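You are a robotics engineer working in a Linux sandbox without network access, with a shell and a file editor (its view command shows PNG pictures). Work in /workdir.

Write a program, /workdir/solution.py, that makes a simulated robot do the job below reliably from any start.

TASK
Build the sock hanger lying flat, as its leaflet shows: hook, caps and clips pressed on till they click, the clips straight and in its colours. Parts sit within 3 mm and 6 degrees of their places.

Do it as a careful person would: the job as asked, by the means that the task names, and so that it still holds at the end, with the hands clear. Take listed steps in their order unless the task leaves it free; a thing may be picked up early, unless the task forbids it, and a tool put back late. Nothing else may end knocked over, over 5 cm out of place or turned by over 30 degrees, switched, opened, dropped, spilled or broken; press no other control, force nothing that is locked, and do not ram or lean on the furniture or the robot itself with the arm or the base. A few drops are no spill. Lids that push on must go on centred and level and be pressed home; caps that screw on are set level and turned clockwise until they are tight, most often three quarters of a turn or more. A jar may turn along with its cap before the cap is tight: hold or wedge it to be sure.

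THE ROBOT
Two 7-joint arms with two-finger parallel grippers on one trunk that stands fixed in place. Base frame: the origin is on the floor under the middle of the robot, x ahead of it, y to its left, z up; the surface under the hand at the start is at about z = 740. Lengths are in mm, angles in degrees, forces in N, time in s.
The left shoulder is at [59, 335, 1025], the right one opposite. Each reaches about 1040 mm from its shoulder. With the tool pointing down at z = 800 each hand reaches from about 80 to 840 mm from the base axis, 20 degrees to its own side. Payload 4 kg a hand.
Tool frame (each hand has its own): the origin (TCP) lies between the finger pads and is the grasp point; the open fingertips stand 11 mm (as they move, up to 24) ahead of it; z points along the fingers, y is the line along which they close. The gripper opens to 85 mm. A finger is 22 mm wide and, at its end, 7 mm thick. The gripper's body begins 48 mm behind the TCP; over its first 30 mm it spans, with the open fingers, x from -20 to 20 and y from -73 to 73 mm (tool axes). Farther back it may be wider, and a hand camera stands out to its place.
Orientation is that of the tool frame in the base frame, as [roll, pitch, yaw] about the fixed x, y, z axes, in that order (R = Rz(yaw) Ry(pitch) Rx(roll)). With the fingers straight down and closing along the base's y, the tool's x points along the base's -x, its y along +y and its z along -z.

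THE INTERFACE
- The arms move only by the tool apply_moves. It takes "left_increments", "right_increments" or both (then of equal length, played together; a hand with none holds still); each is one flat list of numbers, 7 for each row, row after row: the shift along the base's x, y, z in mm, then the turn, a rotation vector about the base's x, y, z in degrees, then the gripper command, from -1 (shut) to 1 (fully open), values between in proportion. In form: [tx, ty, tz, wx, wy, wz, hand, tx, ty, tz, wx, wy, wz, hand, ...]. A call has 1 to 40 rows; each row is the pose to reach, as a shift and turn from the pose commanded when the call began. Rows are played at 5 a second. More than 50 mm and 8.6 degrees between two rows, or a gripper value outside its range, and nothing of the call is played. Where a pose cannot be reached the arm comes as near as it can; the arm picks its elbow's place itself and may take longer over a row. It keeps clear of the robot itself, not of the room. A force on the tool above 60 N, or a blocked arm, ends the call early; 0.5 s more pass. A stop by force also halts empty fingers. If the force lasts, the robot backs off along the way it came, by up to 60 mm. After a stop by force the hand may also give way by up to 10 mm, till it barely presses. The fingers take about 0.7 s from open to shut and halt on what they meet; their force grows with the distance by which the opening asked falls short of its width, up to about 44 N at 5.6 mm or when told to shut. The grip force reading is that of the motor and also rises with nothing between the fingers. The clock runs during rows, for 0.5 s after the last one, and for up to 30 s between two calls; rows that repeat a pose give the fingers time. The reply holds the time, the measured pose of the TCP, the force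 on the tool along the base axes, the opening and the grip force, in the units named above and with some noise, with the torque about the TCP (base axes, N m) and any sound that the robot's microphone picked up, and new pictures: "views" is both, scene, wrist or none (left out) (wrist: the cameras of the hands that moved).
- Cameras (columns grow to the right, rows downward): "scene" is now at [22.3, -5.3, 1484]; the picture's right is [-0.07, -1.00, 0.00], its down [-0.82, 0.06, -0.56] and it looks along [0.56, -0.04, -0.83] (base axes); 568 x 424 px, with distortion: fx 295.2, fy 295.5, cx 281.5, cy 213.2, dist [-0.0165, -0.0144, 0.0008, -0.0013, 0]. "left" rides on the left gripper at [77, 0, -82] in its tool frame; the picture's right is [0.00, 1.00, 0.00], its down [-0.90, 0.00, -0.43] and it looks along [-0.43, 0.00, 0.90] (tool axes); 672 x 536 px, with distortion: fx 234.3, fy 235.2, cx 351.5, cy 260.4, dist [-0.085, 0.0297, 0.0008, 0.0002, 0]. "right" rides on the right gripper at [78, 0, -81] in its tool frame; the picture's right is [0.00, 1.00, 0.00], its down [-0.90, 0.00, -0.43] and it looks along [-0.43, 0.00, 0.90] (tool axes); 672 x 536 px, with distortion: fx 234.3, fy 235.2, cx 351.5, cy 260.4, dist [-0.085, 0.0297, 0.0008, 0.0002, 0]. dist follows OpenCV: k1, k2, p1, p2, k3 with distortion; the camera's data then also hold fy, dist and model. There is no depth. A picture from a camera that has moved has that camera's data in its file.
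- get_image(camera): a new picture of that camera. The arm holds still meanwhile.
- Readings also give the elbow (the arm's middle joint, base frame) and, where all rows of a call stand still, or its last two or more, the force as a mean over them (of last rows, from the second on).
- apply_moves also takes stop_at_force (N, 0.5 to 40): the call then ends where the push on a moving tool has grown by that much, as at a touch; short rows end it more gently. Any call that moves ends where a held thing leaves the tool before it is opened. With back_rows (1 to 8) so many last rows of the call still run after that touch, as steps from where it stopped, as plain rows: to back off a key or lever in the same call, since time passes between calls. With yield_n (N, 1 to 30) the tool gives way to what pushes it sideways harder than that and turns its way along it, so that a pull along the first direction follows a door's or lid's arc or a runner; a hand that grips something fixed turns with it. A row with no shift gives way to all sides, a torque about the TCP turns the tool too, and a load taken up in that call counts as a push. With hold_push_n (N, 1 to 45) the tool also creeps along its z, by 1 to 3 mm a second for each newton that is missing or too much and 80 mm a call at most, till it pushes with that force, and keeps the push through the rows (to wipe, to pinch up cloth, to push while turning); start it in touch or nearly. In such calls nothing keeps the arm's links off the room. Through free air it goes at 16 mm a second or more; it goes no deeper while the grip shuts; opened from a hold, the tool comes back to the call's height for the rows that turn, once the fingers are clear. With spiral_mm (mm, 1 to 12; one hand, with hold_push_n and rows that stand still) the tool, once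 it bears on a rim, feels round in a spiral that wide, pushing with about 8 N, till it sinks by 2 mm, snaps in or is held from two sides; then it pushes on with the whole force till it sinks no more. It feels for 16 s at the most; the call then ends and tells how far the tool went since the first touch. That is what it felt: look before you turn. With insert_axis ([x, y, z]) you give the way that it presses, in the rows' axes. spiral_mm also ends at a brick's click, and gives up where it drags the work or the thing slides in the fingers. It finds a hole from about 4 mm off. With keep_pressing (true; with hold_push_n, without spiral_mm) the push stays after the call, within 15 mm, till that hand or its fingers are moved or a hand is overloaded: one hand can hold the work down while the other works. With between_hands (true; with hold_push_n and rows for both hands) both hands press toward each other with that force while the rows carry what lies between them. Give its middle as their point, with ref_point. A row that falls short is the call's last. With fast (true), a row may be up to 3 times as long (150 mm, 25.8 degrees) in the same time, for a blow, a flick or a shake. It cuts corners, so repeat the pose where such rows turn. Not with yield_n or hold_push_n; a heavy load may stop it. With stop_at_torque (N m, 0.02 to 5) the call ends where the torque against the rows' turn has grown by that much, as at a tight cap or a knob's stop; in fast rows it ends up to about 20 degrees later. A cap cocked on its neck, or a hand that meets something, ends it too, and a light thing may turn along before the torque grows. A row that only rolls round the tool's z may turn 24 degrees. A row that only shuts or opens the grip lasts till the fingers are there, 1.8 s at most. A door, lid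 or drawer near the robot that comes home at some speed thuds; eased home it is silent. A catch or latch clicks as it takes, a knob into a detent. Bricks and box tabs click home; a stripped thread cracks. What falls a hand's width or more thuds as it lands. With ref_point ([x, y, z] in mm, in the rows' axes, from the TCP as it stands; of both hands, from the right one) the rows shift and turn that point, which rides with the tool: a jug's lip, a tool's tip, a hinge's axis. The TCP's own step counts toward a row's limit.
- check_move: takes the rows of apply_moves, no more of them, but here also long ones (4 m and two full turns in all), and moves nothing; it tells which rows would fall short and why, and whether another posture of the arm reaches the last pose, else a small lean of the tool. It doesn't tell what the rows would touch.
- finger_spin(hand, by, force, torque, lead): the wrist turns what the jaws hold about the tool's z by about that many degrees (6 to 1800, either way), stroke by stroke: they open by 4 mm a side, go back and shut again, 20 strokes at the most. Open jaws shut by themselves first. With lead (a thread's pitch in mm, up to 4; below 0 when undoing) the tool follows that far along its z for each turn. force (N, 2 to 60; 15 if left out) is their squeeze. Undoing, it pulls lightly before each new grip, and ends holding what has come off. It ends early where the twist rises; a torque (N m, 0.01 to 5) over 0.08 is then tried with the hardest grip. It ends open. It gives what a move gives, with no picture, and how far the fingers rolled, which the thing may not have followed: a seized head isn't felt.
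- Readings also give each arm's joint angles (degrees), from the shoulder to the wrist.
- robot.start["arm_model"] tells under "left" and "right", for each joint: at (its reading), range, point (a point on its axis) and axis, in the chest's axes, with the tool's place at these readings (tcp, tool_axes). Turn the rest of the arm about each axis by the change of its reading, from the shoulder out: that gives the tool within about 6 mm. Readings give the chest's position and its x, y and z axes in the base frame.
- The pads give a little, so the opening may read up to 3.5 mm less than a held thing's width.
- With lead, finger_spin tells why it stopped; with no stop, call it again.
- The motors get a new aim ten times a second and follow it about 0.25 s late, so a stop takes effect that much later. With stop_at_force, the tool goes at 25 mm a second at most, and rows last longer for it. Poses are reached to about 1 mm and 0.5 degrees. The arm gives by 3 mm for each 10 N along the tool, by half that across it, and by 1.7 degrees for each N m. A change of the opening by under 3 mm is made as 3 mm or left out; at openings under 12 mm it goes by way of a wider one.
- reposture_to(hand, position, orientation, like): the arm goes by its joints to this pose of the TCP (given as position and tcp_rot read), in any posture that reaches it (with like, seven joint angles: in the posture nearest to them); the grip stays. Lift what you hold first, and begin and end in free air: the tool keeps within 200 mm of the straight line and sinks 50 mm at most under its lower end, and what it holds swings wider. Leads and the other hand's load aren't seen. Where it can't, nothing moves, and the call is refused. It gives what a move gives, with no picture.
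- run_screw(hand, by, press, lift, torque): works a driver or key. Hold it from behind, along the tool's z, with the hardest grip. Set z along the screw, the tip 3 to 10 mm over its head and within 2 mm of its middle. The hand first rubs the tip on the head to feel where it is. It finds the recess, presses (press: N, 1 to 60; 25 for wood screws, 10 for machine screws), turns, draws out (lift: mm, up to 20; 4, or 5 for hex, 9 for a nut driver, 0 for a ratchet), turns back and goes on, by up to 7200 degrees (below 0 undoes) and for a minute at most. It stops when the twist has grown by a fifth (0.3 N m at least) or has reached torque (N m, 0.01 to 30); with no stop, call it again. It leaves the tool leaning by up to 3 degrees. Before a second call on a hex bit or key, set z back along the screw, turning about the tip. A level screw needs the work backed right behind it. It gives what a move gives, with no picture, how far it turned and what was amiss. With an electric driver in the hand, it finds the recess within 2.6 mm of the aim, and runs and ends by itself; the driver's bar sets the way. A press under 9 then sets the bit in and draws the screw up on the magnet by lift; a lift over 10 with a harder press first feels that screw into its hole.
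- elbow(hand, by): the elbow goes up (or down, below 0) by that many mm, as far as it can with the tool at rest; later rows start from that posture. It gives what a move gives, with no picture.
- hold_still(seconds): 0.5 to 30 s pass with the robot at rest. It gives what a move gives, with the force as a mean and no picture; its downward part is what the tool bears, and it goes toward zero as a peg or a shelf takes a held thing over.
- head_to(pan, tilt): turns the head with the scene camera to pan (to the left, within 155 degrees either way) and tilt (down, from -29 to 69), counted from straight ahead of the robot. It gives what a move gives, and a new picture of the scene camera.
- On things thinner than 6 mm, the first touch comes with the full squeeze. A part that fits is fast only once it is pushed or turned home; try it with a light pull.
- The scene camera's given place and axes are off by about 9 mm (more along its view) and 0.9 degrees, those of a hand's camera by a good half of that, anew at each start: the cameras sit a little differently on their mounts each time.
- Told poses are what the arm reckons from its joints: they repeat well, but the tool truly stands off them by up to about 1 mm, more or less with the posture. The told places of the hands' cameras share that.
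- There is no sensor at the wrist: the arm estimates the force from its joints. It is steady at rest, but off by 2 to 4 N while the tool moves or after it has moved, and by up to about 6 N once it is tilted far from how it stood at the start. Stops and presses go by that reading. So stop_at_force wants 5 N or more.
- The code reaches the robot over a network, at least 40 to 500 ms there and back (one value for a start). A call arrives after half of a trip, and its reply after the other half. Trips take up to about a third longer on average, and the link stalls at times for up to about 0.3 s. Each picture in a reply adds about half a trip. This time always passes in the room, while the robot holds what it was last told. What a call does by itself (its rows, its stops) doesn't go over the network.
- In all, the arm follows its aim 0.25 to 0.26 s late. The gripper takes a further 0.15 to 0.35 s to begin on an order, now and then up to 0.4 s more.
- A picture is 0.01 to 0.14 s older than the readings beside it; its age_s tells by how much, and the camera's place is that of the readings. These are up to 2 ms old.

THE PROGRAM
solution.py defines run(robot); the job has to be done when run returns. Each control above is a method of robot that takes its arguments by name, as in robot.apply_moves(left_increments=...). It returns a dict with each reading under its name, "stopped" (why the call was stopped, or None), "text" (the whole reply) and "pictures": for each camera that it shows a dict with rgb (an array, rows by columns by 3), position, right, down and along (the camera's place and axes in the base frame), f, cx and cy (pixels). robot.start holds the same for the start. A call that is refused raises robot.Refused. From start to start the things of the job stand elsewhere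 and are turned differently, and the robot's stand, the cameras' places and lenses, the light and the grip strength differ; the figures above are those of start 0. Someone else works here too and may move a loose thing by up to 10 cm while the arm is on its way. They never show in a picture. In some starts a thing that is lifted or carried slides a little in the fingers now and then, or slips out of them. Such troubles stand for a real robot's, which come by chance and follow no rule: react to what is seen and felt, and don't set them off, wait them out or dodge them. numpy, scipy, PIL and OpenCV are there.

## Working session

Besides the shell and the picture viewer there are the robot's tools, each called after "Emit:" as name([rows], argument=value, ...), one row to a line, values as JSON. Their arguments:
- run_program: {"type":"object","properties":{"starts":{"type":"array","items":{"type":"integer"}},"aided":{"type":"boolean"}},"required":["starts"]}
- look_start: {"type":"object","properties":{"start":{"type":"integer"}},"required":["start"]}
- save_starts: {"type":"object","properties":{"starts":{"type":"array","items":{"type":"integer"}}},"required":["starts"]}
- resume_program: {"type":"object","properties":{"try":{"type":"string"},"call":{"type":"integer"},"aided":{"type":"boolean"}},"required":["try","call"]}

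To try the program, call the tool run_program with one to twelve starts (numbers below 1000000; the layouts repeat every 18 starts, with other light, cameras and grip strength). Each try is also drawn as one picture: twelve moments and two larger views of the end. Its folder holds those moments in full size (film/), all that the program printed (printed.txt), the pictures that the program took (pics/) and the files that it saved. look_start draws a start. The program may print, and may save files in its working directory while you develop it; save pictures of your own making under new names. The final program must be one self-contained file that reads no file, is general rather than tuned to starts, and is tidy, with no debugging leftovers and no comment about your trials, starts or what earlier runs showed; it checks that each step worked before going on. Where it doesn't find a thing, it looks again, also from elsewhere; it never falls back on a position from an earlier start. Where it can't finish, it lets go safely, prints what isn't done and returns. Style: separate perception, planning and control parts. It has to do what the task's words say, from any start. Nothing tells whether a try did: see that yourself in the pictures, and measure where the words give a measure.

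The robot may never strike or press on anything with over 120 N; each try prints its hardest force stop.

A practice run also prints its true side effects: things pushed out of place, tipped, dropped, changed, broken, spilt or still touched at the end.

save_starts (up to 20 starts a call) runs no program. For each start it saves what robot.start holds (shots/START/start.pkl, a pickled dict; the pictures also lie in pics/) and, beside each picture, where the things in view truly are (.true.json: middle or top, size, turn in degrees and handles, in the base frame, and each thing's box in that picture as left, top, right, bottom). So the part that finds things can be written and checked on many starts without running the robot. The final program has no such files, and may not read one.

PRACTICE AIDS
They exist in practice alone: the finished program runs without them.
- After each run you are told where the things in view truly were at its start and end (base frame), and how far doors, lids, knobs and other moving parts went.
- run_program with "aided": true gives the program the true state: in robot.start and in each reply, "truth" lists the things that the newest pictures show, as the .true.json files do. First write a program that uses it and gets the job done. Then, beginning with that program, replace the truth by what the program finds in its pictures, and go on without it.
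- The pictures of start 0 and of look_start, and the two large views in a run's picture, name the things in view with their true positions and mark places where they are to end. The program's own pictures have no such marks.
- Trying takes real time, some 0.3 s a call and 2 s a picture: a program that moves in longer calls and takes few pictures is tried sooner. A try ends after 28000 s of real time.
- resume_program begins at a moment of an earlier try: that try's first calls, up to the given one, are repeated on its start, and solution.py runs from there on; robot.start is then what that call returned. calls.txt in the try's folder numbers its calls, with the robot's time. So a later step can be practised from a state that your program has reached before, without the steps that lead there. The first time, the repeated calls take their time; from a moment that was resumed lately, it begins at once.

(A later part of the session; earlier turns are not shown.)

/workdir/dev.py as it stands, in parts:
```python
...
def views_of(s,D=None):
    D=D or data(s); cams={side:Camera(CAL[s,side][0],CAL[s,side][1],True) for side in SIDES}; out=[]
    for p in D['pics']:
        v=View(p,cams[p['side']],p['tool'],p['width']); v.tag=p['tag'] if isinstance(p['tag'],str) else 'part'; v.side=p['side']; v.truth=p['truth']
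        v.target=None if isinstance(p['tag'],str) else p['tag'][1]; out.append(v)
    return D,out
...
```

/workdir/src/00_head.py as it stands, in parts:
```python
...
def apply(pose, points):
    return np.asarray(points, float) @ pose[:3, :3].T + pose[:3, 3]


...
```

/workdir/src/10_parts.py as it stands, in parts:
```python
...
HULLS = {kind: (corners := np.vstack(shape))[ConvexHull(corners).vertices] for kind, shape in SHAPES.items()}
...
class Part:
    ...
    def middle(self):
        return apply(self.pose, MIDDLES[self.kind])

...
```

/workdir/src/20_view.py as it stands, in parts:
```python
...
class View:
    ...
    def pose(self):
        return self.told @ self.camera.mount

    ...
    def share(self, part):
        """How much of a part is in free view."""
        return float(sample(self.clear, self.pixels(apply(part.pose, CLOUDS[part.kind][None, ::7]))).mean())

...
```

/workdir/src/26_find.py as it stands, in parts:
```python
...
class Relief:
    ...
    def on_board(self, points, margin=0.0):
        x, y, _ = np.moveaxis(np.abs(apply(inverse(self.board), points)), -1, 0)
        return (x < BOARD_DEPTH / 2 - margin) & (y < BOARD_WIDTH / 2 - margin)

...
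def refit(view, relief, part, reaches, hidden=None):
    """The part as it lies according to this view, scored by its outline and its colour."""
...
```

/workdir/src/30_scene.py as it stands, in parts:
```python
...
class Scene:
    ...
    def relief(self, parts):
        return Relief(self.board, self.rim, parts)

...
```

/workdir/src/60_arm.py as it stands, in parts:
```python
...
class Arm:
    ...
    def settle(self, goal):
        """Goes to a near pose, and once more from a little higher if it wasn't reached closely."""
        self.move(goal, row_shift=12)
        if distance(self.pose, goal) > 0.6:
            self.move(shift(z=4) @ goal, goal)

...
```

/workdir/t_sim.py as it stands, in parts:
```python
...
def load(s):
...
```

View /workdir/v/ov.png

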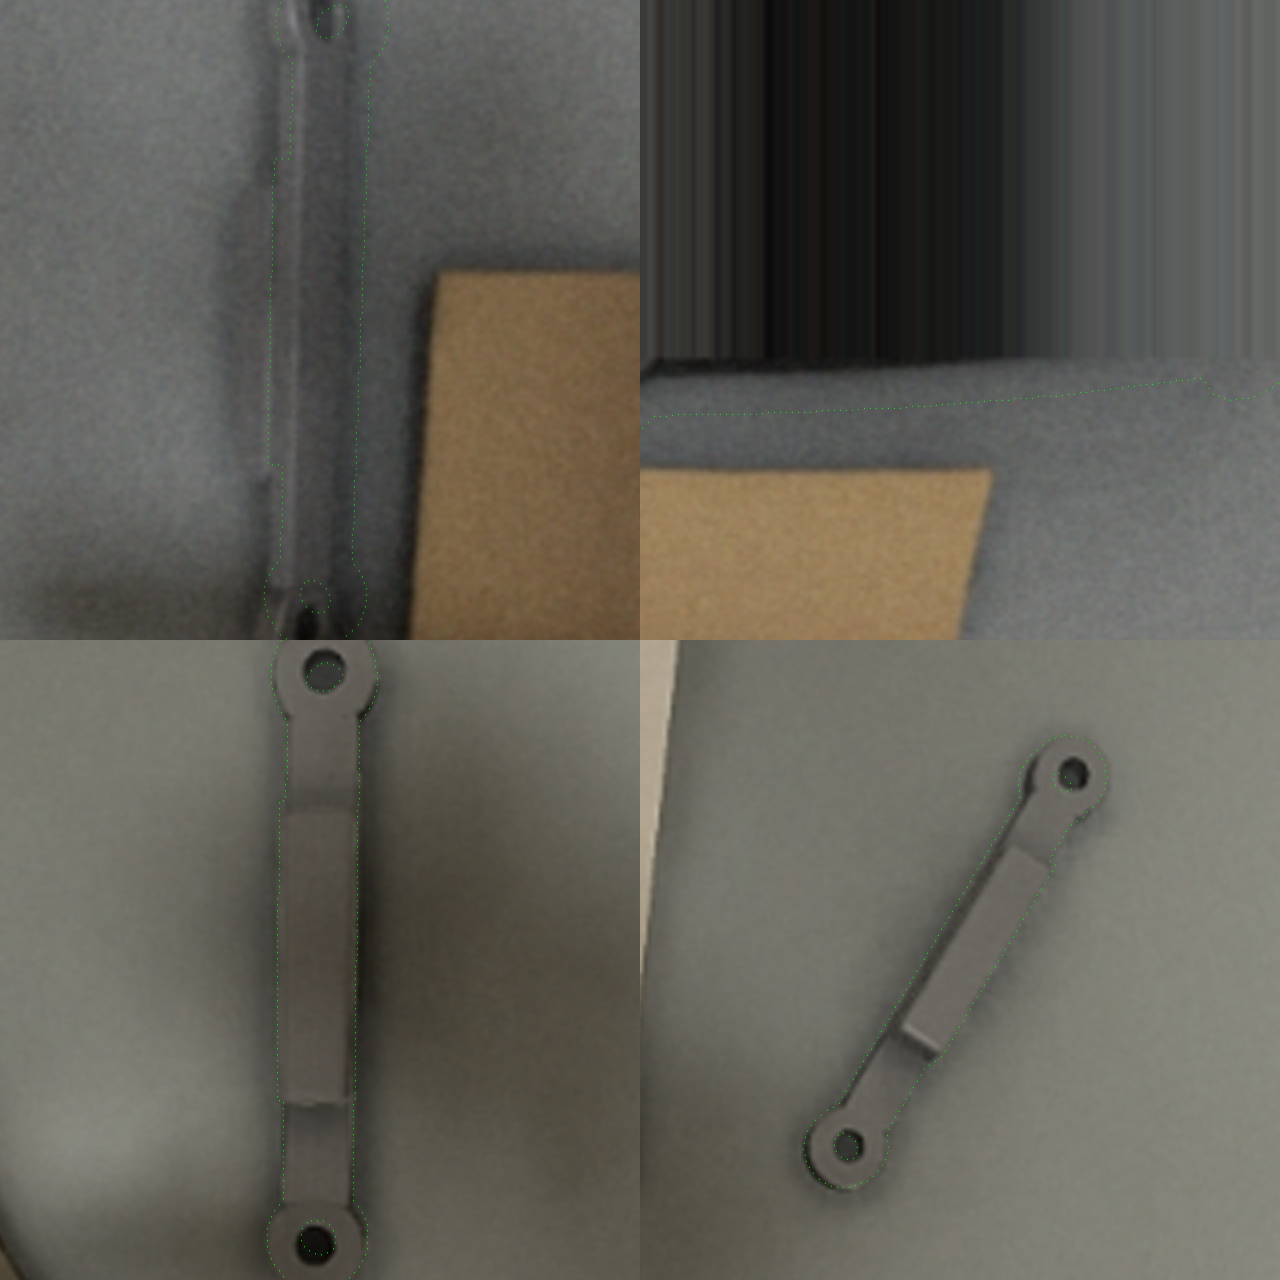

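```bash
cd /workdir && cat > t_tmp.py <<'EOF'
from t_sim import *
for s in range(18):
    sc,R=load(s); D,V=views_of(s); rel=sc.relief([])
    for t in [t for t in D['things'] if 'link' in t['name']]:
        c=np.array(t['centre']); p=min([p for p in sc.loose if p.kind=='link'],key=lambda p:np.linalg.norm(p.middle-c))
        if rel.on_board(apply(p.pose,HULLS['link'])).all(): continue
        for v in V:
            h=v.pose[2,3]-749
            if v.share(p)<0.95 or np.hypot(*(v.pose[:2,3]-c[:2]))>0.8*h or h>260: continue
            x,y=p.middle[:2]; yaw=p.yaw; left=np.array([-np.sin(np.radians(yaw)), np.cos(np.radians(yaw))])
            out=[]
            for rest,aside in ((0,0),(1,0),(1,-4),(1,4),(2,0),(2,4),(2,-4)):
                g=refit(v,rel,Part('link','grey',rel.settle('link',rest,*((x,y)+aside*left),yaw),rest),[8,5,3,2,2]); out.append(g)
            b=[max([g for g in out if g.rest==r],key=lambda g:g.score) for r in range(3)]
            print(s,'tilt',t['tilt'],f'h{h:.0f}',' '.join(f'r{g.rest} {g.score:.2f} d{np.linalg.norm((apply(g.pose,[0,0,6.5])-c)[:2]):.1f}' for g in b))
EOF
python3 t_tmp.py
```

```text
0 tilt 0 h179 r0 0.82 d0.2 r1 0.52 d0.2 r2 0.52 d0.4
1 tilt 0 h172 r0 0.80 d0.9 r1 0.46 d1.3 r2 0.40 d4.0
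1 tilt 0 h164 r0 0.82 d0.9 r1 0.42 d0.3 r2 0.64 d2.4
1 tilt 0 h178 r0 0.77 d1.4 r1 0.43 d0.1 r2 0.38 d1.3
1 tilt 0 h178 r0 0.86 d1.5 r1 0.52 d0.3 r2 0.52 d1.5
1 tilt 0 h170 r0 0.75 d1.3 r1 0.44 d2.5 r2 0.48 d5.9
2 tilt 0 h254 r0 0.77 d1.1 r1 0.55 d4.5 r2 0.43 d1.4
2 tilt 0 h169 r0 0.78 d0.2 r1 0.45 d2.6 r2 0.43 d2.2
2 tilt 0 h169 r0 0.76 d0.9 r1 0.66 d1.2 r2 0.27 d1.5
2 tilt 0 h172 r0 0.70 d1.4 r1 0.65 d1.7 r2 0.61 d1.1
2 tilt 0 h169 r0 0.68 d1.8 r1 0.72 d3.9 r2 0.63 d1.9
3 tilt 0 h176 r0 0.87 d0.5 r1 0.55 d0.4 r2 0.55 d0.5
3 tilt 0 h205 r0 0.67 d1.5 r1 0.68 d0.8 r2 0.61 d3.9
3 tilt 0 h160 r0 0.75 d1.9 r1 0.61 d3.0 r2 0.67 d2.9
4 tilt 5 h175 r0 0.50 d1.8 r1 0.56 d2.6 r2 0.67 d3.8
4 tilt 7 h169 r0 0.52 d1.6 r1 0.60 d2.7 r2 0.46 d2.4
4 tilt 7 h166 r0 0.61 d1.0 r1 0.57 d1.7 r2 0.67 d2.8
5 tilt 111 h153 r0 0.65 d6.6 r1 0.70 d1.9 r2 0.72 d5.4
6 tilt 0 h176 r0 0.87 d0.2 r1 0.48 d0.2 r2 0.54 d1.7
6 tilt 0 h176 r0 0.84 d0.5 r1 0.43 d0.7 r2 0.41 d3.2
7 tilt 0 h178 r0 0.81 d0.8 r1 0.38 d2.2 r2 0.36 d2.6
7 tilt 0 h176 r0 0.75 d0.5 r1 0.77 d1.5 r2 0.32 d1.9
7 tilt 0 h176 r0 0.82 d1.1 r1 0.52 d2.3 r2 0.45 d1.4
7 tilt 0 h176 r0 0.82 d0.8 r1 0.40 d1.5 r2 0.79 d0.3
8 tilt 0 h182 r0 0.88 d0.6 r1 0.53 d0.9 r2 0.52 d0.8
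8 tilt 0 h213 r0 0.75 d1.9 r1 0.65 d2.3 r2 0.64 d4.9
8 tilt 0 h162 r0 0.76 d1.5 r1 0.71 d1.9 r2 0.67 d2.1
9 tilt 23 h169 r0 0.79 d0.5 r1 0.65 d1.5 r2 0.54 d1.4
10 tilt 20 h175 r0 0.74 d1.8 r1 0.27 d2.3 r2 0.40 d1.3
10 tilt 20 h180 r0 0.70 d1.3 r1 0.26 d2.2 r2 0.61 d1.9
11 tilt 0 h182 r0 0.78 d1.1 r1 0.58 d1.4 r2 0.37 d3.3
11 tilt 0 h180 r0 0.75 d1.0 r1 0.42 d0.4 r2 0.42 d0.2
11 tilt 0 h172 r0 0.77 d0.4 r1 0.38 d1.7 r2 0.50 d0.1
12 tilt 0 h181 r0 0.84 d0.5 r1 0.55 d0.1 r2 0.53 d0.3
12 tilt 0 h176 r0 0.88 d0.8 r1 0.55 d0.9 r2 0.55 d0.8
12 tilt 0 h176 r0 0.75 d0.9 r1 0.27 d4.9 r2 0.43 d1.9
13 tilt 0 h160 r0 0.78 d0.9 r1 0.47 d1.1 r2 0.37 d1.5
14 tilt 0 h169 r0 0.74 d1.2 r1 0.64 d1.0 r2 0.39 d1.2
14 tilt 0 h169 r0 0.67 d1.1 r1 0.29 d2.2 r2 0.29 d3.5
15 tilt 6 h176 r0 0.60 d2.9 r1 0.46 d4.1 r2 0.50 d2.5
15 tilt 0 h180 r0 0.83 d0.4 r1 0.50 d1.0 r2 0.49 d0.9
16 tilt 0 h166 r0 0.70 d0.5 r1 0.40 d1.9 r2 0.37 d2.0
16 tilt 0 h168 r0 0.71 d2.4 r1 0.50 d1.8 r2 0.30 d3.2
16 tilt 0 h181 r0 0.78 d0.9 r1 0.44 d1.3 r2 0.48 d1.2
17 tilt 6 h157 r0 0.69 d0.7 r1 0.70 d1.7 r2 0.19 d0.6
17 tilt 6 h166 r0 0.64 d0.3 r1 0.35 d2.5 r2 0.16 d1.8
17 tilt 0 h207 r0 0.70 d3.4 r1 0.65 d3.8 r2 0.63 d4.2
17 tilt 0 h159 r0 0.74 d1.3 r1 0.66 d2.8 r2 0.65 d3.2
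```

```bash
cd /workdir && ls && wc -l src/*.py && cat build.sh && cat src/00_head.py src/10_parts.py
```

```text
ba.py
base.py
build.sh
cal0.pkl
cam.py
data
dev.py
dev_data.py
ed.py
kin_test.py
lg
ortho.py
pics
runs
shots
show_true.py
solution.py
src
start0
t_cal.py
t_cap.py
t_cap2.py
t_col.py
t_comp.py
t_crop.py
t_crop2.py
t_find.py
t_lay2.py
t_layout.py
t_leaf.py
t_link.py
t_ov.py
t_ov2.py
t_plan.py
t_shape.py
t_sim.py
t_tmp.py
t_tmp2.py
t_track.py
v
wrap
    88 src/00_head.py
   195 src/10_parts.py
   256 src/20_view.py
   149 src/24_layout.py
   226 src/26_find.py
   180 src/30_scene.py
   228 src/40_kinematics.py
   364 src/44_plan.py
   152 src/60_arm.py
   163 src/62_scout.py
   223 src/64_handler.py
   122 src/70_job.py
  2346 total
#!/bin/bash
# build.sh [final] [extra python lines]
cd /workdir
cat src/*.py > solution.py
if [ "$1" != final ]; then
  cat wrap/dev_wrap.py >> solution.py
  [ -n "$1" ] && printf '%s\n' "$1" >> solution.py
fi
python3 -c "import ast;ast.parse(open('solution.py').read())" && wc -l solution.py
"""Builds the sock hanger that the leaflet shows, with the two hand cameras as the only eyes.

Lengths are in mm, angles in degrees, forces in N. A pose is a 4 x 4 matrix.
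"""
import itertools
from dataclasses import dataclass, field, replace
from functools import cached_property

import cv2
import numpy as np
from scipy.spatial import ConvexHull, cKDTree
from scipy.spatial.transform import Rotation


# ======================================================================================
# Geometry
# ======================================================================================

SIDES = ('left', 'right')
UP = np.array([0.0, 0.0, 1.0])


def shift(x=0.0, y=0.0, z=0.0):
    pose = np.eye(4)
    pose[:3, 3] = x, y, z
    return pose


def turn(x=0.0, y=0.0, z=0.0):
    """The pose that turns by a rotation vector."""
    pose = np.eye(4)
    pose[:3, :3] = cv2.Rodrigues(np.radians([x, y, z]).astype(float))[0]
    return pose


def rotation_vector(pose):
    return Rotation.from_matrix(pose[:3, :3]).as_rotvec(degrees=True)


def inverse(pose):
    return np.linalg.inv(pose)


def apply(pose, points):
    return np.asarray(points, float) @ pose[:3, :3].T + pose[:3, 3]


def place_of(pose):
    return pose[:3, 3].copy()


def at_height(pose, z):
    return shift(z=z - pose[2, 3]) @ pose


def turned_about(pose, point, vector):
    return shift(*point) @ turn(*vector) @ shift(*-np.asarray(point)) @ pose


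def halfway(first, second):
    middle = (place_of(first) + place_of(second)) / 2
    return turned_about(shift(*middle - place_of(first)) @ first, middle, rotation_vector(second @ inverse(first)) / 2)


def heading(pose):
    """The turn of a pose about the vertical, whatever its tilt."""
    return np.degrees(np.arctan2(pose[1, 0] - pose[0, 1], pose[0, 0] + pose[1, 1]))


def wrap(angle):
    return (angle + 180.0) % 360.0 - 180.0


def distance(a, b):
    """The level distance between two poses."""
    return float(np.hypot(*(a[:2, 3] - b[:2, 3])))


DOWN = turn(x=180)


def tool_axes(yaw=0.0, pitch=0.0, roll=0.0):
    """Fingers down, the camera toward yaw; pitch leans the fingertips toward the camera's side."""
    return turn(z=yaw) @ turn(y=-pitch) @ turn(x=roll) @ DOWN


class Trouble(Exception):
    """A step did not go as planned."""


# ======================================================================================
# The kit. A part's x points toward the hook's end of the finished hanger, its z up from
# its underside. A shape is a list of convex solids, each given by its corners.
# ======================================================================================

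def prism(outline, bottom, top):
    return [np.array([[x, y, z] for z in {bottom, top} for x, y in outline], float)]


def box(x0, x1, y0, y1, bottom, top):
    return prism(list(itertools.product((x0, x1), (y0, y1))), bottom, top)


def arc(x, y, radius, angles):
    return [(x + radius * np.cos(a), y + radius * np.sin(a)) for a in np.radians(angles)]


def disc(x, y, radius, bottom, top):
    return prism(arc(x, y, radius, np.arange(0, 360, 15)), bottom, top)


def ring(x, y, inner, outer, bottom, top, first=0.0, last=360.0):
    angles = np.linspace(first, last, 19)
    return [prism(arc(x, y, inner, pair) + arc(x, y, outer, pair), bottom, top)[0]
            for pair in zip(angles, angles[1:])]


def beam(start, end, width, bottom, top):
    """A straight strip in short lengths, so that it can bend with the lens."""
    start, end = np.array(start, float), np.array(end, float)
    length = np.linalg.norm(end - start)
    across = np.array([start[1] - end[1], end[0] - start[0]]) * width / 2 / length
    stations = np.linspace(start, end, int(length // 25) + 2)
    return [prism([a - across, a + across, b - across, b + across], bottom, top)[0]
            for a, b in zip(stations, stations[1:])]


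def mirrored(shape):
    return shape + [solid * [1, -1, 1] for solid in shape]


RAIL_WIDTH, RAIL_HEIGHT = 18.0, 10.0
CLIP_PINS = np.linspace(115, -115, 6)  # along a rail, from left to right
END_PINS = (150.0, -150.0)
SHORT_PIN_TOP, END_PIN_TOP = 18.0, 23.0
APEX = 48.0
RAIL_SPACING = 96.0
FRAME_ON_BOARD = 30.0  # ahead of the board's middle: there the whole hanger lies on the board
CAP_SEAT = 15.0
CLIP_COLOURS = ('red', 'yellow', 'blue')


def rail(bottom):
    return beam((0, -160), (0, 160), RAIL_WIDTH, bottom, RAIL_HEIGHT)


def triangle(bottom):
    struts = mirrored(beam((2.4, 148), (48.15, 8), 11.65, bottom, RAIL_HEIGHT))
    return rail(bottom) + struts + disc(APEX, 0, 12, bottom, RAIL_HEIGHT)


RAIL_PINS = ([disc(0, y, 3, RAIL_HEIGHT, SHORT_PIN_TOP)[0] for y in CLIP_PINS]
             + [disc(0, y, 3, RAIL_HEIGHT, END_PIN_TOP)[0] for y in END_PINS])
BARE_PIN = disc(0, 0, 3, -0.5, END_PIN_TOP - CAP_SEAT)  # what a link leaves free, in the axes of the cap's seat
FACES = {'frame': triangle(RAIL_HEIGHT), 'bar': rail(RAIL_HEIGHT) + disc(9, 0, 9, RAIL_HEIGHT, RAIL_HEIGHT)}
FACE_SEEMS_LOWER = 0.85  # than it is, since its lit edges are rounded
SHAPES = {
    'frame': triangle(0) + RAIL_PINS + disc(APEX, 0, 3, RAIL_HEIGHT, SHORT_PIN_TOP),
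    'bar': rail(0) + disc(9, 0, 9, 0, RAIL_HEIGHT) + RAIL_PINS,
    'hook': (ring(0, 0, 3.4, 7.5, 10, 14) + box(5, 15, -4, 4, 10, 14) + box(14.5, 33, -6, 6, 0, 14)
             + ring(52, 0, 17.7, 25.8, 0, 14, -180, 100)),
    'link': (ring(48, 0, 3.4, 9, 0, 4.5) + ring(-48, 0, 3.4, 9, 0, 4.5) + beam((-43, 0), (43, 0), 12, 0, 4.5)
             + box(-24, 24, -6, 6, 4.5, 13)),
    'clip': (ring(0, 0, 3.4, 7.5, 10, 14) + box(-44, -5, -2.2, 2.2, 10, 14)
             + prism([(-75, -5.3), (-75, 5.3), (-60.5, -7.9), (-60.5, 7.9), (-44, -7.2), (-44, 7.2)], 0, 14)
             + mirrored(prism([(-44, 2.2), (-44, 7.2), (-13, 5.4), (-13, 9.3)], 0, 14))),
    'cap': [np.vstack(disc(0, 0, 8, 0, 9.8) + disc(0, 0, 6.2, 11.5, 11.5) + disc(0, 0, 3, 12, 12))],
}
HULLS = {kind: (corners := np.vstack(shape))[ConvexHull(corners).vertices] for kind, shape in SHAPES.items()}
MIDDLES = {'frame': (10, 0, 5), 'bar': (0, 0, 5), 'hook': (44, 0, 7), 'link': (0, 0, 5),
           'clip': (-42, 0, 7), 'cap': (0, 0, 6)}
RESTS = {  # the turns after which a part lies still; the first is the right way up
    'frame': [turn()],
    'bar': [turn(), turn(y=90), turn(y=-90)],
    'hook': [turn(), turn(x=180)],
    'link': [turn(), turn(x=111), turn(x=-111)],
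    'clip': [turn(), turn(x=90), turn(x=-90), turn(x=180)],
    'cap': [turn(), turn(y=90), turn(y=180)],
}


def cloud(shape, step=1.5):
    """Points along the edges and across the faces of a shape."""
    points = []
    for solid in shape:
        for a, b in itertools.combinations(solid, 2):
            points.append(np.linspace(a, b, int(np.linalg.norm(b - a) / step) + 2))
    points = np.vstack(points)
    return points[np.unique(np.round(points / step), axis=0, return_index=True)[1]]


CLOUDS = {kind: cloud(shape) for kind, shape in SHAPES.items()}


def lying(kind, rest, x, y, yaw, level):
    """The pose of a part that lies on a level surface with its middle over x, y."""
    pose = turn(z=yaw) @ RESTS[kind][rest] @ shift(*-np.array(MIDDLES[kind], float))
    return shift(x, y, level - apply(pose, HULLS[kind])[:, 2].min()) @ pose


@dataclass(eq=False)
class Part:
    kind: str
    colour: str
    pose: np.ndarray
    rest: int = 0  # which of RESTS it lies in
    score: float = 0.0  # how well it matched the picture
    handled: int = 0  # how often it was taken up
    failures: int = 0  # how often something went wrong with it
    slot: 'Slot' = None  # the one on whose pin it was put
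    doubted: bool = False  # it may not lie as it seems to, so it is laid down afresh before it is mounted

    @property
    def middle(self):
        return apply(self.pose, MIDDLES[self.kind])

    @property
    def lean(self):
        """Its pose without the turn of its rest."""
        return self.pose @ inverse(RESTS[self.kind][self.rest])

    @property
    def yaw(self):
        return heading(self.lean)

    @property
    def tilt(self):
        return np.degrees(np.arccos(min(1.0, self.lean[2, 2])))

    @property
    def name(self):
        return f'{self.colour} {self.kind}'


@dataclass(eq=False)
class Slot:
    """A part's place in the finished hanger."""
    kind: str
    colour: str
    base: str  # what it sits on
    seat: np.ndarray  # its pose in the axes of that
    name: str
    filled: bool = False


def building_steps(frame_colours, bar_colours):
    """The leaflet's steps in their order, each as the slots that it fills."""
    ends = list(zip(SIDES, END_PINS))
    return [
        [Slot('frame', 'white', 'board', shift(FRAME_ON_BOARD), 'the frame')],
        [Slot('hook', 'teal', 'frame', shift(APEX), 'the hook')],
        [Slot('bar', 'teal', 'frame', shift(-RAIL_SPACING), 'the bar')],
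        [Slot('link', 'grey', 'frame', shift(-RAIL_SPACING / 2, y, RAIL_HEIGHT), f'the {side} link')
         for side, y in ends],
        [Slot('cap', 'black', base, shift(0, y, CAP_SEAT), f"the {base}'s {side} cap")
         for base in ('frame', 'bar') for side, y in ends],
        *([Slot('clip', colour, base, shift(0, y), f"the {base}'s clip {number}")
           for number, (colour, y) in enumerate(zip(colours, CLIP_PINS), 1)]
          for base, colours in (('frame', frame_colours), ('bar', bar_colours)))]


BOARD_DEPTH, BOARD_WIDTH, BOARD_THICKNESS = 340.0, 880.0, 9.0
BOARD = [box(x, x + 34, y, y + 40, 0, 0)[0] for x in np.arange(-170, 170, 34) for y in np.arange(-440, 440, 40)]
TABLE_HEIGHT, TABLE_WIDTH = 740.0, 1240.0
LEAFLET_WIDTH, LEAFLET_HEIGHT, LEAFLET_LEAN = 420.0, 297.0, 30.0
FULL_OPENING = 85.0


def finger_reach(width):
    """How far the fingertips stand ahead of the grasp point."""
    return 24 - 57 + np.sqrt(57 ** 2 - (width / 2 - 6) ** 2)


def hand_shape(width):
    """The gripper as its own camera sees it."""
    half, tip = width / 2, finger_reach(width)
    finger = (box(-11, 11, half, half + 7.5, tip - 38, tip)
              + [np.array([[x, y, z] for x in (-12, 12)
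                           for y, z in ((half + 2, tip - 18), (half + 9, tip - 18), (half + 2, tip - 45),
                                        (half + 30, tip - 45), (half + 30, tip - 56))])]
              + [np.array([[x, y, z] for x in (-20, 20)
                           for y, z in ((half, tip - 41), (half + 32, tip - 48), (6, -85), (75, -85))])])
    return mirrored(finger) + box(-20, 20, -40, 40, -85, -47)
```

```bash
cd /workdir && cat src/44_plan.py
```

```text
# ======================================================================================
# Planning: grasps, and which part goes where next
# ======================================================================================

FINGER = np.array([[x, y, -back] for x in np.linspace(-11, 11, 9)
                   for y, back in ((0, 0), (3.5, 0), (7.5, 0), (7.5, 9), (9, 18), (19, 31), (30, 45))])
BODY = np.array([[x, y, z] for x in (-20, 0, 20) for y, z in ((0, -47), (40, -47), (40, -24), (58, -55), (75, -85))]
                + [[x, y, z] for x, z in ((55, -82), (100, -66), (110, -90)) for y in (0, 24)], float)
CARRY_HEIGHT = 42.0  # of anything's lowest point above the board
RELEASE_GAP = 9.0  # by how much the fingers open to let go
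MOUNT_PITCHES = (12, 20, 4, -6, 28)
MOUNT_HOLDS = {  # how far along a part it is held for mounting, how high the fingertips are and how wide it is there
    'hook': (0.0, 7.3, 15.0), 'link': (0.0, 2.5, 12.0), 'cap': (0.0, 2.0, 16.0), 'clip': (-22.0, 2.7, 18.6)}
SQUARING_HOLDS = {'hook': (52.0, 4.0, 51.6), 'link': (0.0, 2.5, 12.0), 'clip': (-52.0, 4.0, 15.5)}
STATIONS = {  # where else it can be held, across its length
    'frame': [(0, -22), (0, 22)], 'bar': [(0, -46), (0, 46), (0, -93), (0, 93)], 'hook': [(0, 0), (52, 0)],
    'link': [(0, 0), (12, 0), (-12, 0)], 'clip': [(-24, 0), (-44, 0), (-58, 0)], 'cap': [(0, 0)]}
HOVERS = {  # where a held part waits beside its seat, so that the camera sees both: ahead and outward
    'hook': (-60, 0), 'link': (-40, 35), 'cap': (0, 25), 'clip': (-16, 0)}
HOVER_HEIGHT = 22.0
STRAIGHT, SQUARE = 2.2, 1.2  # a part is straightened if it is more askew; the bar, if it lies farther aside
TIP_BY_PITCH, TIP_BY_ROLL = 76.0, 55.0  # how far a cap or a long part is tipped before it falls the rest of the way
CAP_TIPPING_PITCHES = (50, 50 - TIP_BY_PITCH)


def hand_points(width, opening, margin=0.0):
    """Points on the hand's underside while its fingers go from one opening to another."""
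    half = np.vstack([FINGER * [1 + margin / 11, 1, 1] + [0, gap / 2, finger_reach(gap)]
                      for gap in np.linspace(width, opening + 2 * margin, 4)] + [BODY])
    return np.vstack([half, half * [1, -1, 1]])


def headroom(relief, tool, points):
    points = apply(tool, points)
    return float((points[:, 2] - relief.at(points)).min())


def fingers_on(point, pitch, width, yaw=0.0, roll=0.0):
    """The tool's pose with the pads on both sides of a point and their lowest corner at its height."""
    sense = 1.0 if pitch >= 0 else -1.0
    return (shift(*point) @ turn(z=yaw) @ turn(x=roll) @ shift(-sense * 11 * max(0.0, 1 - abs(pitch) / 45))
            @ tool_axes(0, pitch) @ shift(sense * 11, 0, -finger_reach(width)))


def mount_hold(kind, pitch):
    """The tool's pose in the axes of a part that it is to mount."""
    along, height, width = MOUNT_HOLDS[kind]
    tool = fingers_on((along, 0, height), pitch, width)
    if kind == 'clip':  # as near to the eye as the rail lets the fingers come
        tool = shift(-RAIL_WIDTH / 2 - 1.7 - apply(tool, [11, 0, finger_reach(width)])[0]) @ tool
    return tool


def hover_pose(slot, place):
    ahead, outward = HOVERS[slot.kind]
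    return place @ shift(ahead, outward * np.sign(slot.seat[1, 3]), HOVER_HEIGHT)


@dataclass
class Hold:
    """How the hand works on a mounted part, in the axes of its place."""
    tool: np.ndarray
    opening: float = 0.0
    point: np.ndarray = None  # where the fingertips bear


def pressing_holds(kind):
    """Holds in which the shut fingertips rest on a part, as near to its pin as they can without touching that."""
    if kind == 'cap':
        return [Hold(fingers_on((0, 0, 12), pitch, 0), point=12 * UP) for pitch in (0, 8, 16, 24)]
    sense, pitches = (1, (10, 20, 30)) if kind == 'hook' else (-1, (-8, -2, 4))
    tools = [shift(sense * (5.8 + 4 * max(0.0, sense * np.tan(np.radians(pitch)))), 0, 14)
             @ tool_axes(0, pitch) @ shift(sense * 11, 0, -finger_reach(0)) for pitch in pitches]
    return [Hold(tool, point=apply(tool, [-11 * np.sign(pitch), 0, finger_reach(0)]))
            for tool, pitch in zip(tools, pitches)]


def squaring_holds(kind, askew):
    """Holds from which shutting the fingers turns a part straight."""
    along, height, width = SQUARING_HOLDS[kind]
    lever = abs(along) + 11 + (RAIL_SPACING / 2 if kind == 'link' else 0)
    opening = min(FULL_OPENING, width + 8 + 2 * lever * np.sin(np.radians(abs(askew))))
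    return [Hold(fingers_on((along, 0, height), pitch, width), opening) for pitch in MOUNT_PITCHES]


def sits_well(error):
    """Whether a part lies within what the job allows."""
    return error is not None and np.hypot(*error[:2, 3]) < 3 and abs(heading(error)) < 6


def nearer_side(point):
    return 'left' if point[1] > 0 else 'right'


class PinSearch:
    """Where to try next for a pin that was missed: the likeliest place that no touch has ruled out."""
    STEP, SCATTER, CAPTURE = 0.1, 1.1, 0.9

    def __init__(self):
        self.offsets = TopView((0, 0, 0), (4, 4), self.STEP).points
        self.odds = np.exp(-np.linalg.norm(self.offsets, axis=2) / self.SCATTER)

    def next_offset(self):
        odds = cv2.GaussianBlur(self.odds, (0, 0), 0.6 * self.CAPTURE / self.STEP)
        return self.offsets[np.unravel_index(np.argmax(odds), odds.shape)]

    def missed(self, offset):
        self.odds *= 0.02 + ramp(np.linalg.norm((self.offsets - offset)[..., :2], axis=2), self.CAPTURE, 0.6)


def alike_poses(part):
    """The poses in which a part would look as it does."""
    turns = range(0, 360, 30) if part.kind == 'cap' and part.rest != 1 else (0, 180) if (
        part.kind == 'link' and part.rest == 0) else (0,)
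    axis = part.lean[:3, 2]
    return sorted((turned_about(part.pose, part.middle, axis * angle) for angle in turns),
                  key=lambda pose: abs(replace(part, pose=pose).yaw))


def squared(pose, point, across):
    """A part's pose after the jaws have turned its nearest axis onto the line along which they close."""
    cosines = across @ pose[:3, :3]
    nearest = np.argmax(np.abs(cosines))
    twist = np.cross(pose[:3, nearest] * np.sign(cosines[nearest]), across)
    return turned_about(pose, point, np.degrees(twist / np.sinc(np.arcsin(min(1.0, np.linalg.norm(twist))) / np.pi)))


def tipped(part, tips):
    """The attitude in which a part is let go, as it lay or tipped toward upright, and the rest in which it lands."""
    if not tips:
        return RESTS[part.kind][part.rest], part.rest
    vector = rotation_vector(RESTS[part.kind][part.rest])
    angle = np.linalg.norm(vector)
    axis, square = vector / angle, 90 * round(angle / 90)
    if part.kind == 'cap':
        axis = np.abs(axis)
    landed = turn(*axis * (square - 90))
    return (turn(*axis * (square - (TIP_BY_PITCH if part.kind == 'cap' else TIP_BY_ROLL))),
            int(np.argmax([np.trace(inverse(rest) @ landed) for rest in RESTS[part.kind]])))


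def landing(part, tips, level):
    """The pose and the rest in which a part comes to lie that is let go as tipped() has it."""
    attitude, rest = tipped(part, tips)
    return lying(part.kind, rest, *part.middle[:2], heading(part.pose @ inverse(attitude)), level), rest


def next_hold(kind, rest, yaw):
    """About how the hand will come for a part that lies with its middle over the origin."""
    if rest == 0 and kind in MOUNT_HOLDS:
        return lying(kind, rest, 0, 0, yaw, 0) @ mount_hold(kind, MOUNT_PITCHES[0])
    return fingers_on((0, 0, 2), CAP_TIPPING_PITCHES[1] if kind == 'cap' else 0, 16, yaw)


@dataclass
class Grasp:
    part: Part
    tool: np.ndarray
    grip: np.ndarray  # the part's pose in the tool frame once the jaws have shut
    width: float
    opening: float
    tips: bool = False  # whether the part is to be tipped toward upright

    def holds(self, width):
        """Whether shut fingers that stand so wide apart have the part between them."""
        return width > max(3.0, self.width / 2 - 2)


@dataclass
class Plan:
    side: str
    grasp: Grasp
    slot: Slot = None  # where the part is mounted
    target: np.ndarray = None  # or else its pose when it is let go


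def mount_grasps(part, pitch, relief):
    """Grasps from which an upright part can go straight onto its pin."""
    width = MOUNT_HOLDS[part.kind][2]
    for pose in alike_poses(part):
        pose = lying(part.kind, 0, *part.middle[:2], heading(pose), part.middle[2] - MIDDLES[part.kind][2])
        tool = pose @ mount_hold(part.kind, pitch)
        for gap in (16, 10, 6):
            if headroom(relief, tool, hand_points(width, width + gap, 1.5)) > 1.2:
                yield Grasp(part, tool, inverse(tool) @ pose, width, width + gap)
                break


def any_grasps(part, relief, tips=False):
    """All grasps that move a part as it lies, or that tip it, the best first."""
    kind, rated = part.kind, []
    if tips:
        attitudes = [(pitch, 0) for pitch in (CAP_TIPPING_PITCHES if kind == 'cap' else (0, 14, -14))]
    else:
        rolls = (0,) if kind == 'cap' and part.rest != 1 else (0, 12, -12, 24, -24)
        attitudes = [(pitch, roll) for roll in rolls for pitch in (8, -4, 20, -16, 32, 42)]
    stations = [(0, 0)] * (kind == 'bar') + STATIONS[kind]
    for pose, (rank, station) in itertools.product(alike_poses(part)[:12], enumerate(stations)):
        yaw = replace(part, pose=pose).yaw + (90 if kind in ('frame', 'bar') else 0)
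        axes = shift(*apply(pose, [*station, MIDDLES[kind][2]])) @ turn(z=yaw)
        points = apply(inverse(axes) @ pose, CLOUDS[kind])
        points = points[(np.abs(points[:, 0]) < 10) & (np.abs(points[:, 1]) < 28)]
        width = float(np.ptp(points[:, 1]))
        middle = apply(axes, [0, (points[:, 1].min() + points[:, 1].max()) / 2, 0])
        bottom, top = axes[2, 3] + points[:, 2].min(), axes[2, 3] + points[:, 2].max()
        lowest = bottom + (7.5 if tips and kind != 'cap' else -2.0)
        for flip, (order, (pitch, roll)), gap in itertools.product((0, 180), enumerate(attitudes), (26, 16, 10, 6)):
            tool = fingers_on((*middle[:2], 0), pitch, width, yaw + flip, roll)
            height = max(2.0 - headroom(relief, tool, hand_points(width, width + gap, 1.5)), lowest)
            depth = min(top - height, 7.0)
            if depth > 3 and (top - height > 4 or height > lowest):
                tool = shift(z=height) @ tool
                grip = inverse(tool) @ squared(pose, middle, tool[:3, 1])
                cost = 4 * (7 - depth) + 60 / gap + rank + order / 2 + abs(wrap(yaw + flip)) / 90
                rated.append((cost, Grasp(part, tool, grip, width, width + gap, tips)))
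    return [grasp for _, grasp in sorted(rated, key=lambda pair: pair[0])]


def let_go_at(grasp, pose, level):
    """A held part's pose, raised or lowered till it or the opening hand just meets a level."""
    hand = apply(pose @ inverse(grasp.grip), hand_points(grasp.width, grasp.width + RELEASE_GAP))
    return shift(z=level - min(apply(pose, HULLS[grasp.part.kind])[:, 2].min(), hand[:, 2].min() - 1)) @ pose


class Planner:
    """Chooses the next part, the arm and the grasp, and where the part goes."""
    PLACE_TOLERANCE = {'frame': (12.0, 4.0), 'bar': (3.0, 0.8)}

    def __init__(self, scene, reaches):
        self.scene, self.reaches = scene, reaches

    def in_place(self, rail, slack=1.0):
        """Whether the frame or the bar lies well enough for the next step."""
        offset = inverse(self.scene.place(self.scene.slot_of(rail.kind))) @ rail.pose
        far, askew = slack * np.array(self.PLACE_TOLERANCE[rail.kind])
        return rail.rest == 0 and np.hypot(*offset[:2, 3]) < far and abs(heading(offset)) < askew

    def strayed_rails(self):
        """The frame or the bar if it has left its place before a link holds them together."""
        scene = self.scene
        return [rail for rail in (scene.frame, scene.bar) if rail and not scene.linked
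                and scene.slot_of(rail.kind).filled and not self.in_place(rail, 2.5)]

    def crooked(self, errors, inspections):
        """The slots to straighten, with their angles. The bar is squared by turning a link."""
        slack = 1 + 0.3 * (inspections - 1)
        seen = {slot: error for slot, error in errors.items() if error is not None}
        crooked = [(slot, heading(error)) for slot, error in seen.items()
                   if slot.kind in ('hook', 'clip') and abs(heading(error)) > slack * STRAIGHT]
        shear = seen.get(self.scene.slot_of('bar'), np.eye(4))[1, 3]
        if abs(shear) > slack * SQUARE:
            links = [slot for slot in errors if slot.kind == 'link']
            crooked.append((links[inspections % 2], np.degrees(shear / RAIL_SPACING)))
        return crooked

    def resting_place(self, grasp, side):
        """Where to lay a held part down, out of the way if that can be."""
        for keep_free in ([] if grasp.part.kind in FACES else self.scene.planned(), []):
            target = self.free_spot(grasp, side, keep_free)
            if target is not None:
                return target
        raise Trouble(f'there is no room for the {grasp.part.name}')

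    def next_plan(self, slots, side):
        """What to do next toward filling the slots, or None if no part for them is known or can be taken."""
        scene = self.scene
        sides = sorted(SIDES, key=lambda other: other != side)
        loose = sorted(scene.loose, key=lambda part: (part.failures, part not in scene.fresh))
        zone = scene.relief(scene.planned())
        for part in loose:
            if part.kind not in ('frame', 'bar') and part.failures < 3 and self.crowds(part, zone, slots):
                plan = self.transfer(part, sides, scene.planned())
                if plan:
                    return plan
        pairs = [(part, slot) for part in loose for slot in slots if (part.kind, part.colour) == (slot.kind, slot.colour)]
        for _, equals in itertools.groupby(pairs, key=lambda pair: pair[0].failures):
            equals = sorted(equals, key=lambda pair: (
                pair[0] not in scene.fresh, nearer_side(pair[0].middle) != side,
                np.linalg.norm(pair[0].middle - place_of(scene.place(pair[1])))))
            for plan_for in (self.direct, self.by_way_of_the_board):
                for part, slot in equals:
                    plan = plan_for(part, slot, sides)
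                    if plan:
                        return plan
        return None

    def crowds(self, part, zone, slots):
        """Whether a part lies where the hanger is to be, and isn't about to go into it."""
        if part is self.scene.passed_on:
            return False
        return zone.space(apply(part.pose, CLOUDS[part.kind][::5])).min() < 14

    def direct(self, part, slot, sides):
        """A plan that takes a part straight to its slot."""
        scene, place = self.scene, self.scene.place(slot)
        relief = scene.obstacles(part)
        if part.rest:
            return None
        if slot.kind in ('frame', 'bar'):
            for grasp, side in itertools.product(any_grasps(part, relief)[:40], sides):
                target = let_go_at(grasp, place, scene.level)
                if self.reaches[side].allows(grasp.tool) and self.reaches[side].allows(target @ inverse(grasp.grip)):
                    return Plan(side, grasp, target=target)
            return None
        uncertain = part.kind == 'link' and not relief.on_board(apply(part.pose, HULLS['link'])).all()
        if part.tilt > 3 or uncertain or part.doubted:
            return None
        for pitches, side in itertools.product((MOUNT_PITCHES[:3], MOUNT_PITCHES[3:]), sides):
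            reach = self.reaches[side]
            for pitch in pitches:
                grip = inverse(mount_hold(slot.kind, pitch))
                if reach.allows(place @ inverse(grip), 15) and reach.allows(hover_pose(slot, place) @ inverse(grip), 25):
                    for grasp in mount_grasps(part, pitch, relief):
                        if reach.allows(grasp.tool):
                            return Plan(side, grasp, slot)
        return None

    def by_way_of_the_board(self, part, slot, sides):
        """A plan that lays a part down where and how it is easier to take for its slot."""
        place = self.scene.place(slot)
        taker = nearer_side(place_of(place))
        return self.transfer(part, sorted(sides, key=lambda side: side != taker), [Part(slot.kind, slot.colour, place)]
                             * (slot.kind != 'bar'), taker)

    def transfer(self, part, sides, keep_free, taker=None):
        for tips in (True, False) if part.rest else (False,):
            grasps = any_grasps(part, self.scene.obstacles(part), tips)
            for some, side in itertools.product((grasps[:12], grasps[12:]), sides):
                for grasp in itertools.islice((grasp for grasp in some if self.reaches[side].allows(grasp.tool)), 6):
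                    target = self.free_spot(grasp, side, keep_free, taker)
                    if target is not None:
                        return Plan(side, grasp, target=target)
        return None

    def free_spot(self, grasp, side, keep_free, taker=None):
        """The pose in which to let a held part go on the board, well within the reach of the arm that takes it next."""
        scene, part, options = self.scene, grasp.part, []
        standing, reserved = scene.obstacles(part), scene.obstacles(part, keep_free)
        attitude, rest = tipped(part, grasp.tips)
        spots = apply(scene.board, TopView((0, 0, 0), (156, 420), 12).points.reshape(-1, 3))
        spots = spots[reserved.space(spots) > 16]
        for yaw in heading(scene.board) + np.arange(-180, 180, 30):
            pose = let_go_at(grasp, turn(z=yaw) @ attitude @ shift(*-np.array(MIDDLES[part.kind], float)), 0.0)
            tool = pose @ inverse(grasp.grip)
            hand = apply(tool, hand_points(grasp.width, grasp.width + RELEASE_GAP))
            footprint = spots[:, None] + apply(lying(part.kind, rest, 0, 0, yaw, 0), CLOUDS[part.kind][::40])
            space = np.minimum(reserved.space(footprint).min(1),
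                               standing.space(spots[:, None] + hand[hand[:, 2] < 30][::3]).min(1) + 7)
            again = next_hold(part.kind, rest, yaw)
            cost = (4 * np.maximum(0, 26 - space) + 0.5 * self.reaches[side].strain(spots + apply(tool, WRIST_IN_TOOL))
                    + self.reaches[taker or side].strain(spots + apply(again, WRIST_IN_TOOL))
                    + 0.15 * abs(yaw) + 0.04 * np.linalg.norm(spots - part.middle, axis=1)
                    + 8 * apply(pose, HULLS[part.kind])[:, 2].min())
            usable = ((space > 12) & standing.on_board(footprint, 8).all(1)
                      & (self.reaches[side].stretch(spots + apply(tool, WRIST_IN_TOOL)) < Reach.LONGEST - 8))
            if apply(pose, HULLS[part.kind])[:, 2].min() < 8:
                options += [(cost[i], shift(*spots[i]) @ pose) for i in np.argsort(cost + 1e6 * ~usable)[[0, 8, 40]]
                            if usable[i]]
        for _, pose in sorted(options, key=lambda option: option[0]):
            if self.reaches[side].allows(pose @ inverse(grasp.grip)):
                return pose
        return None
```

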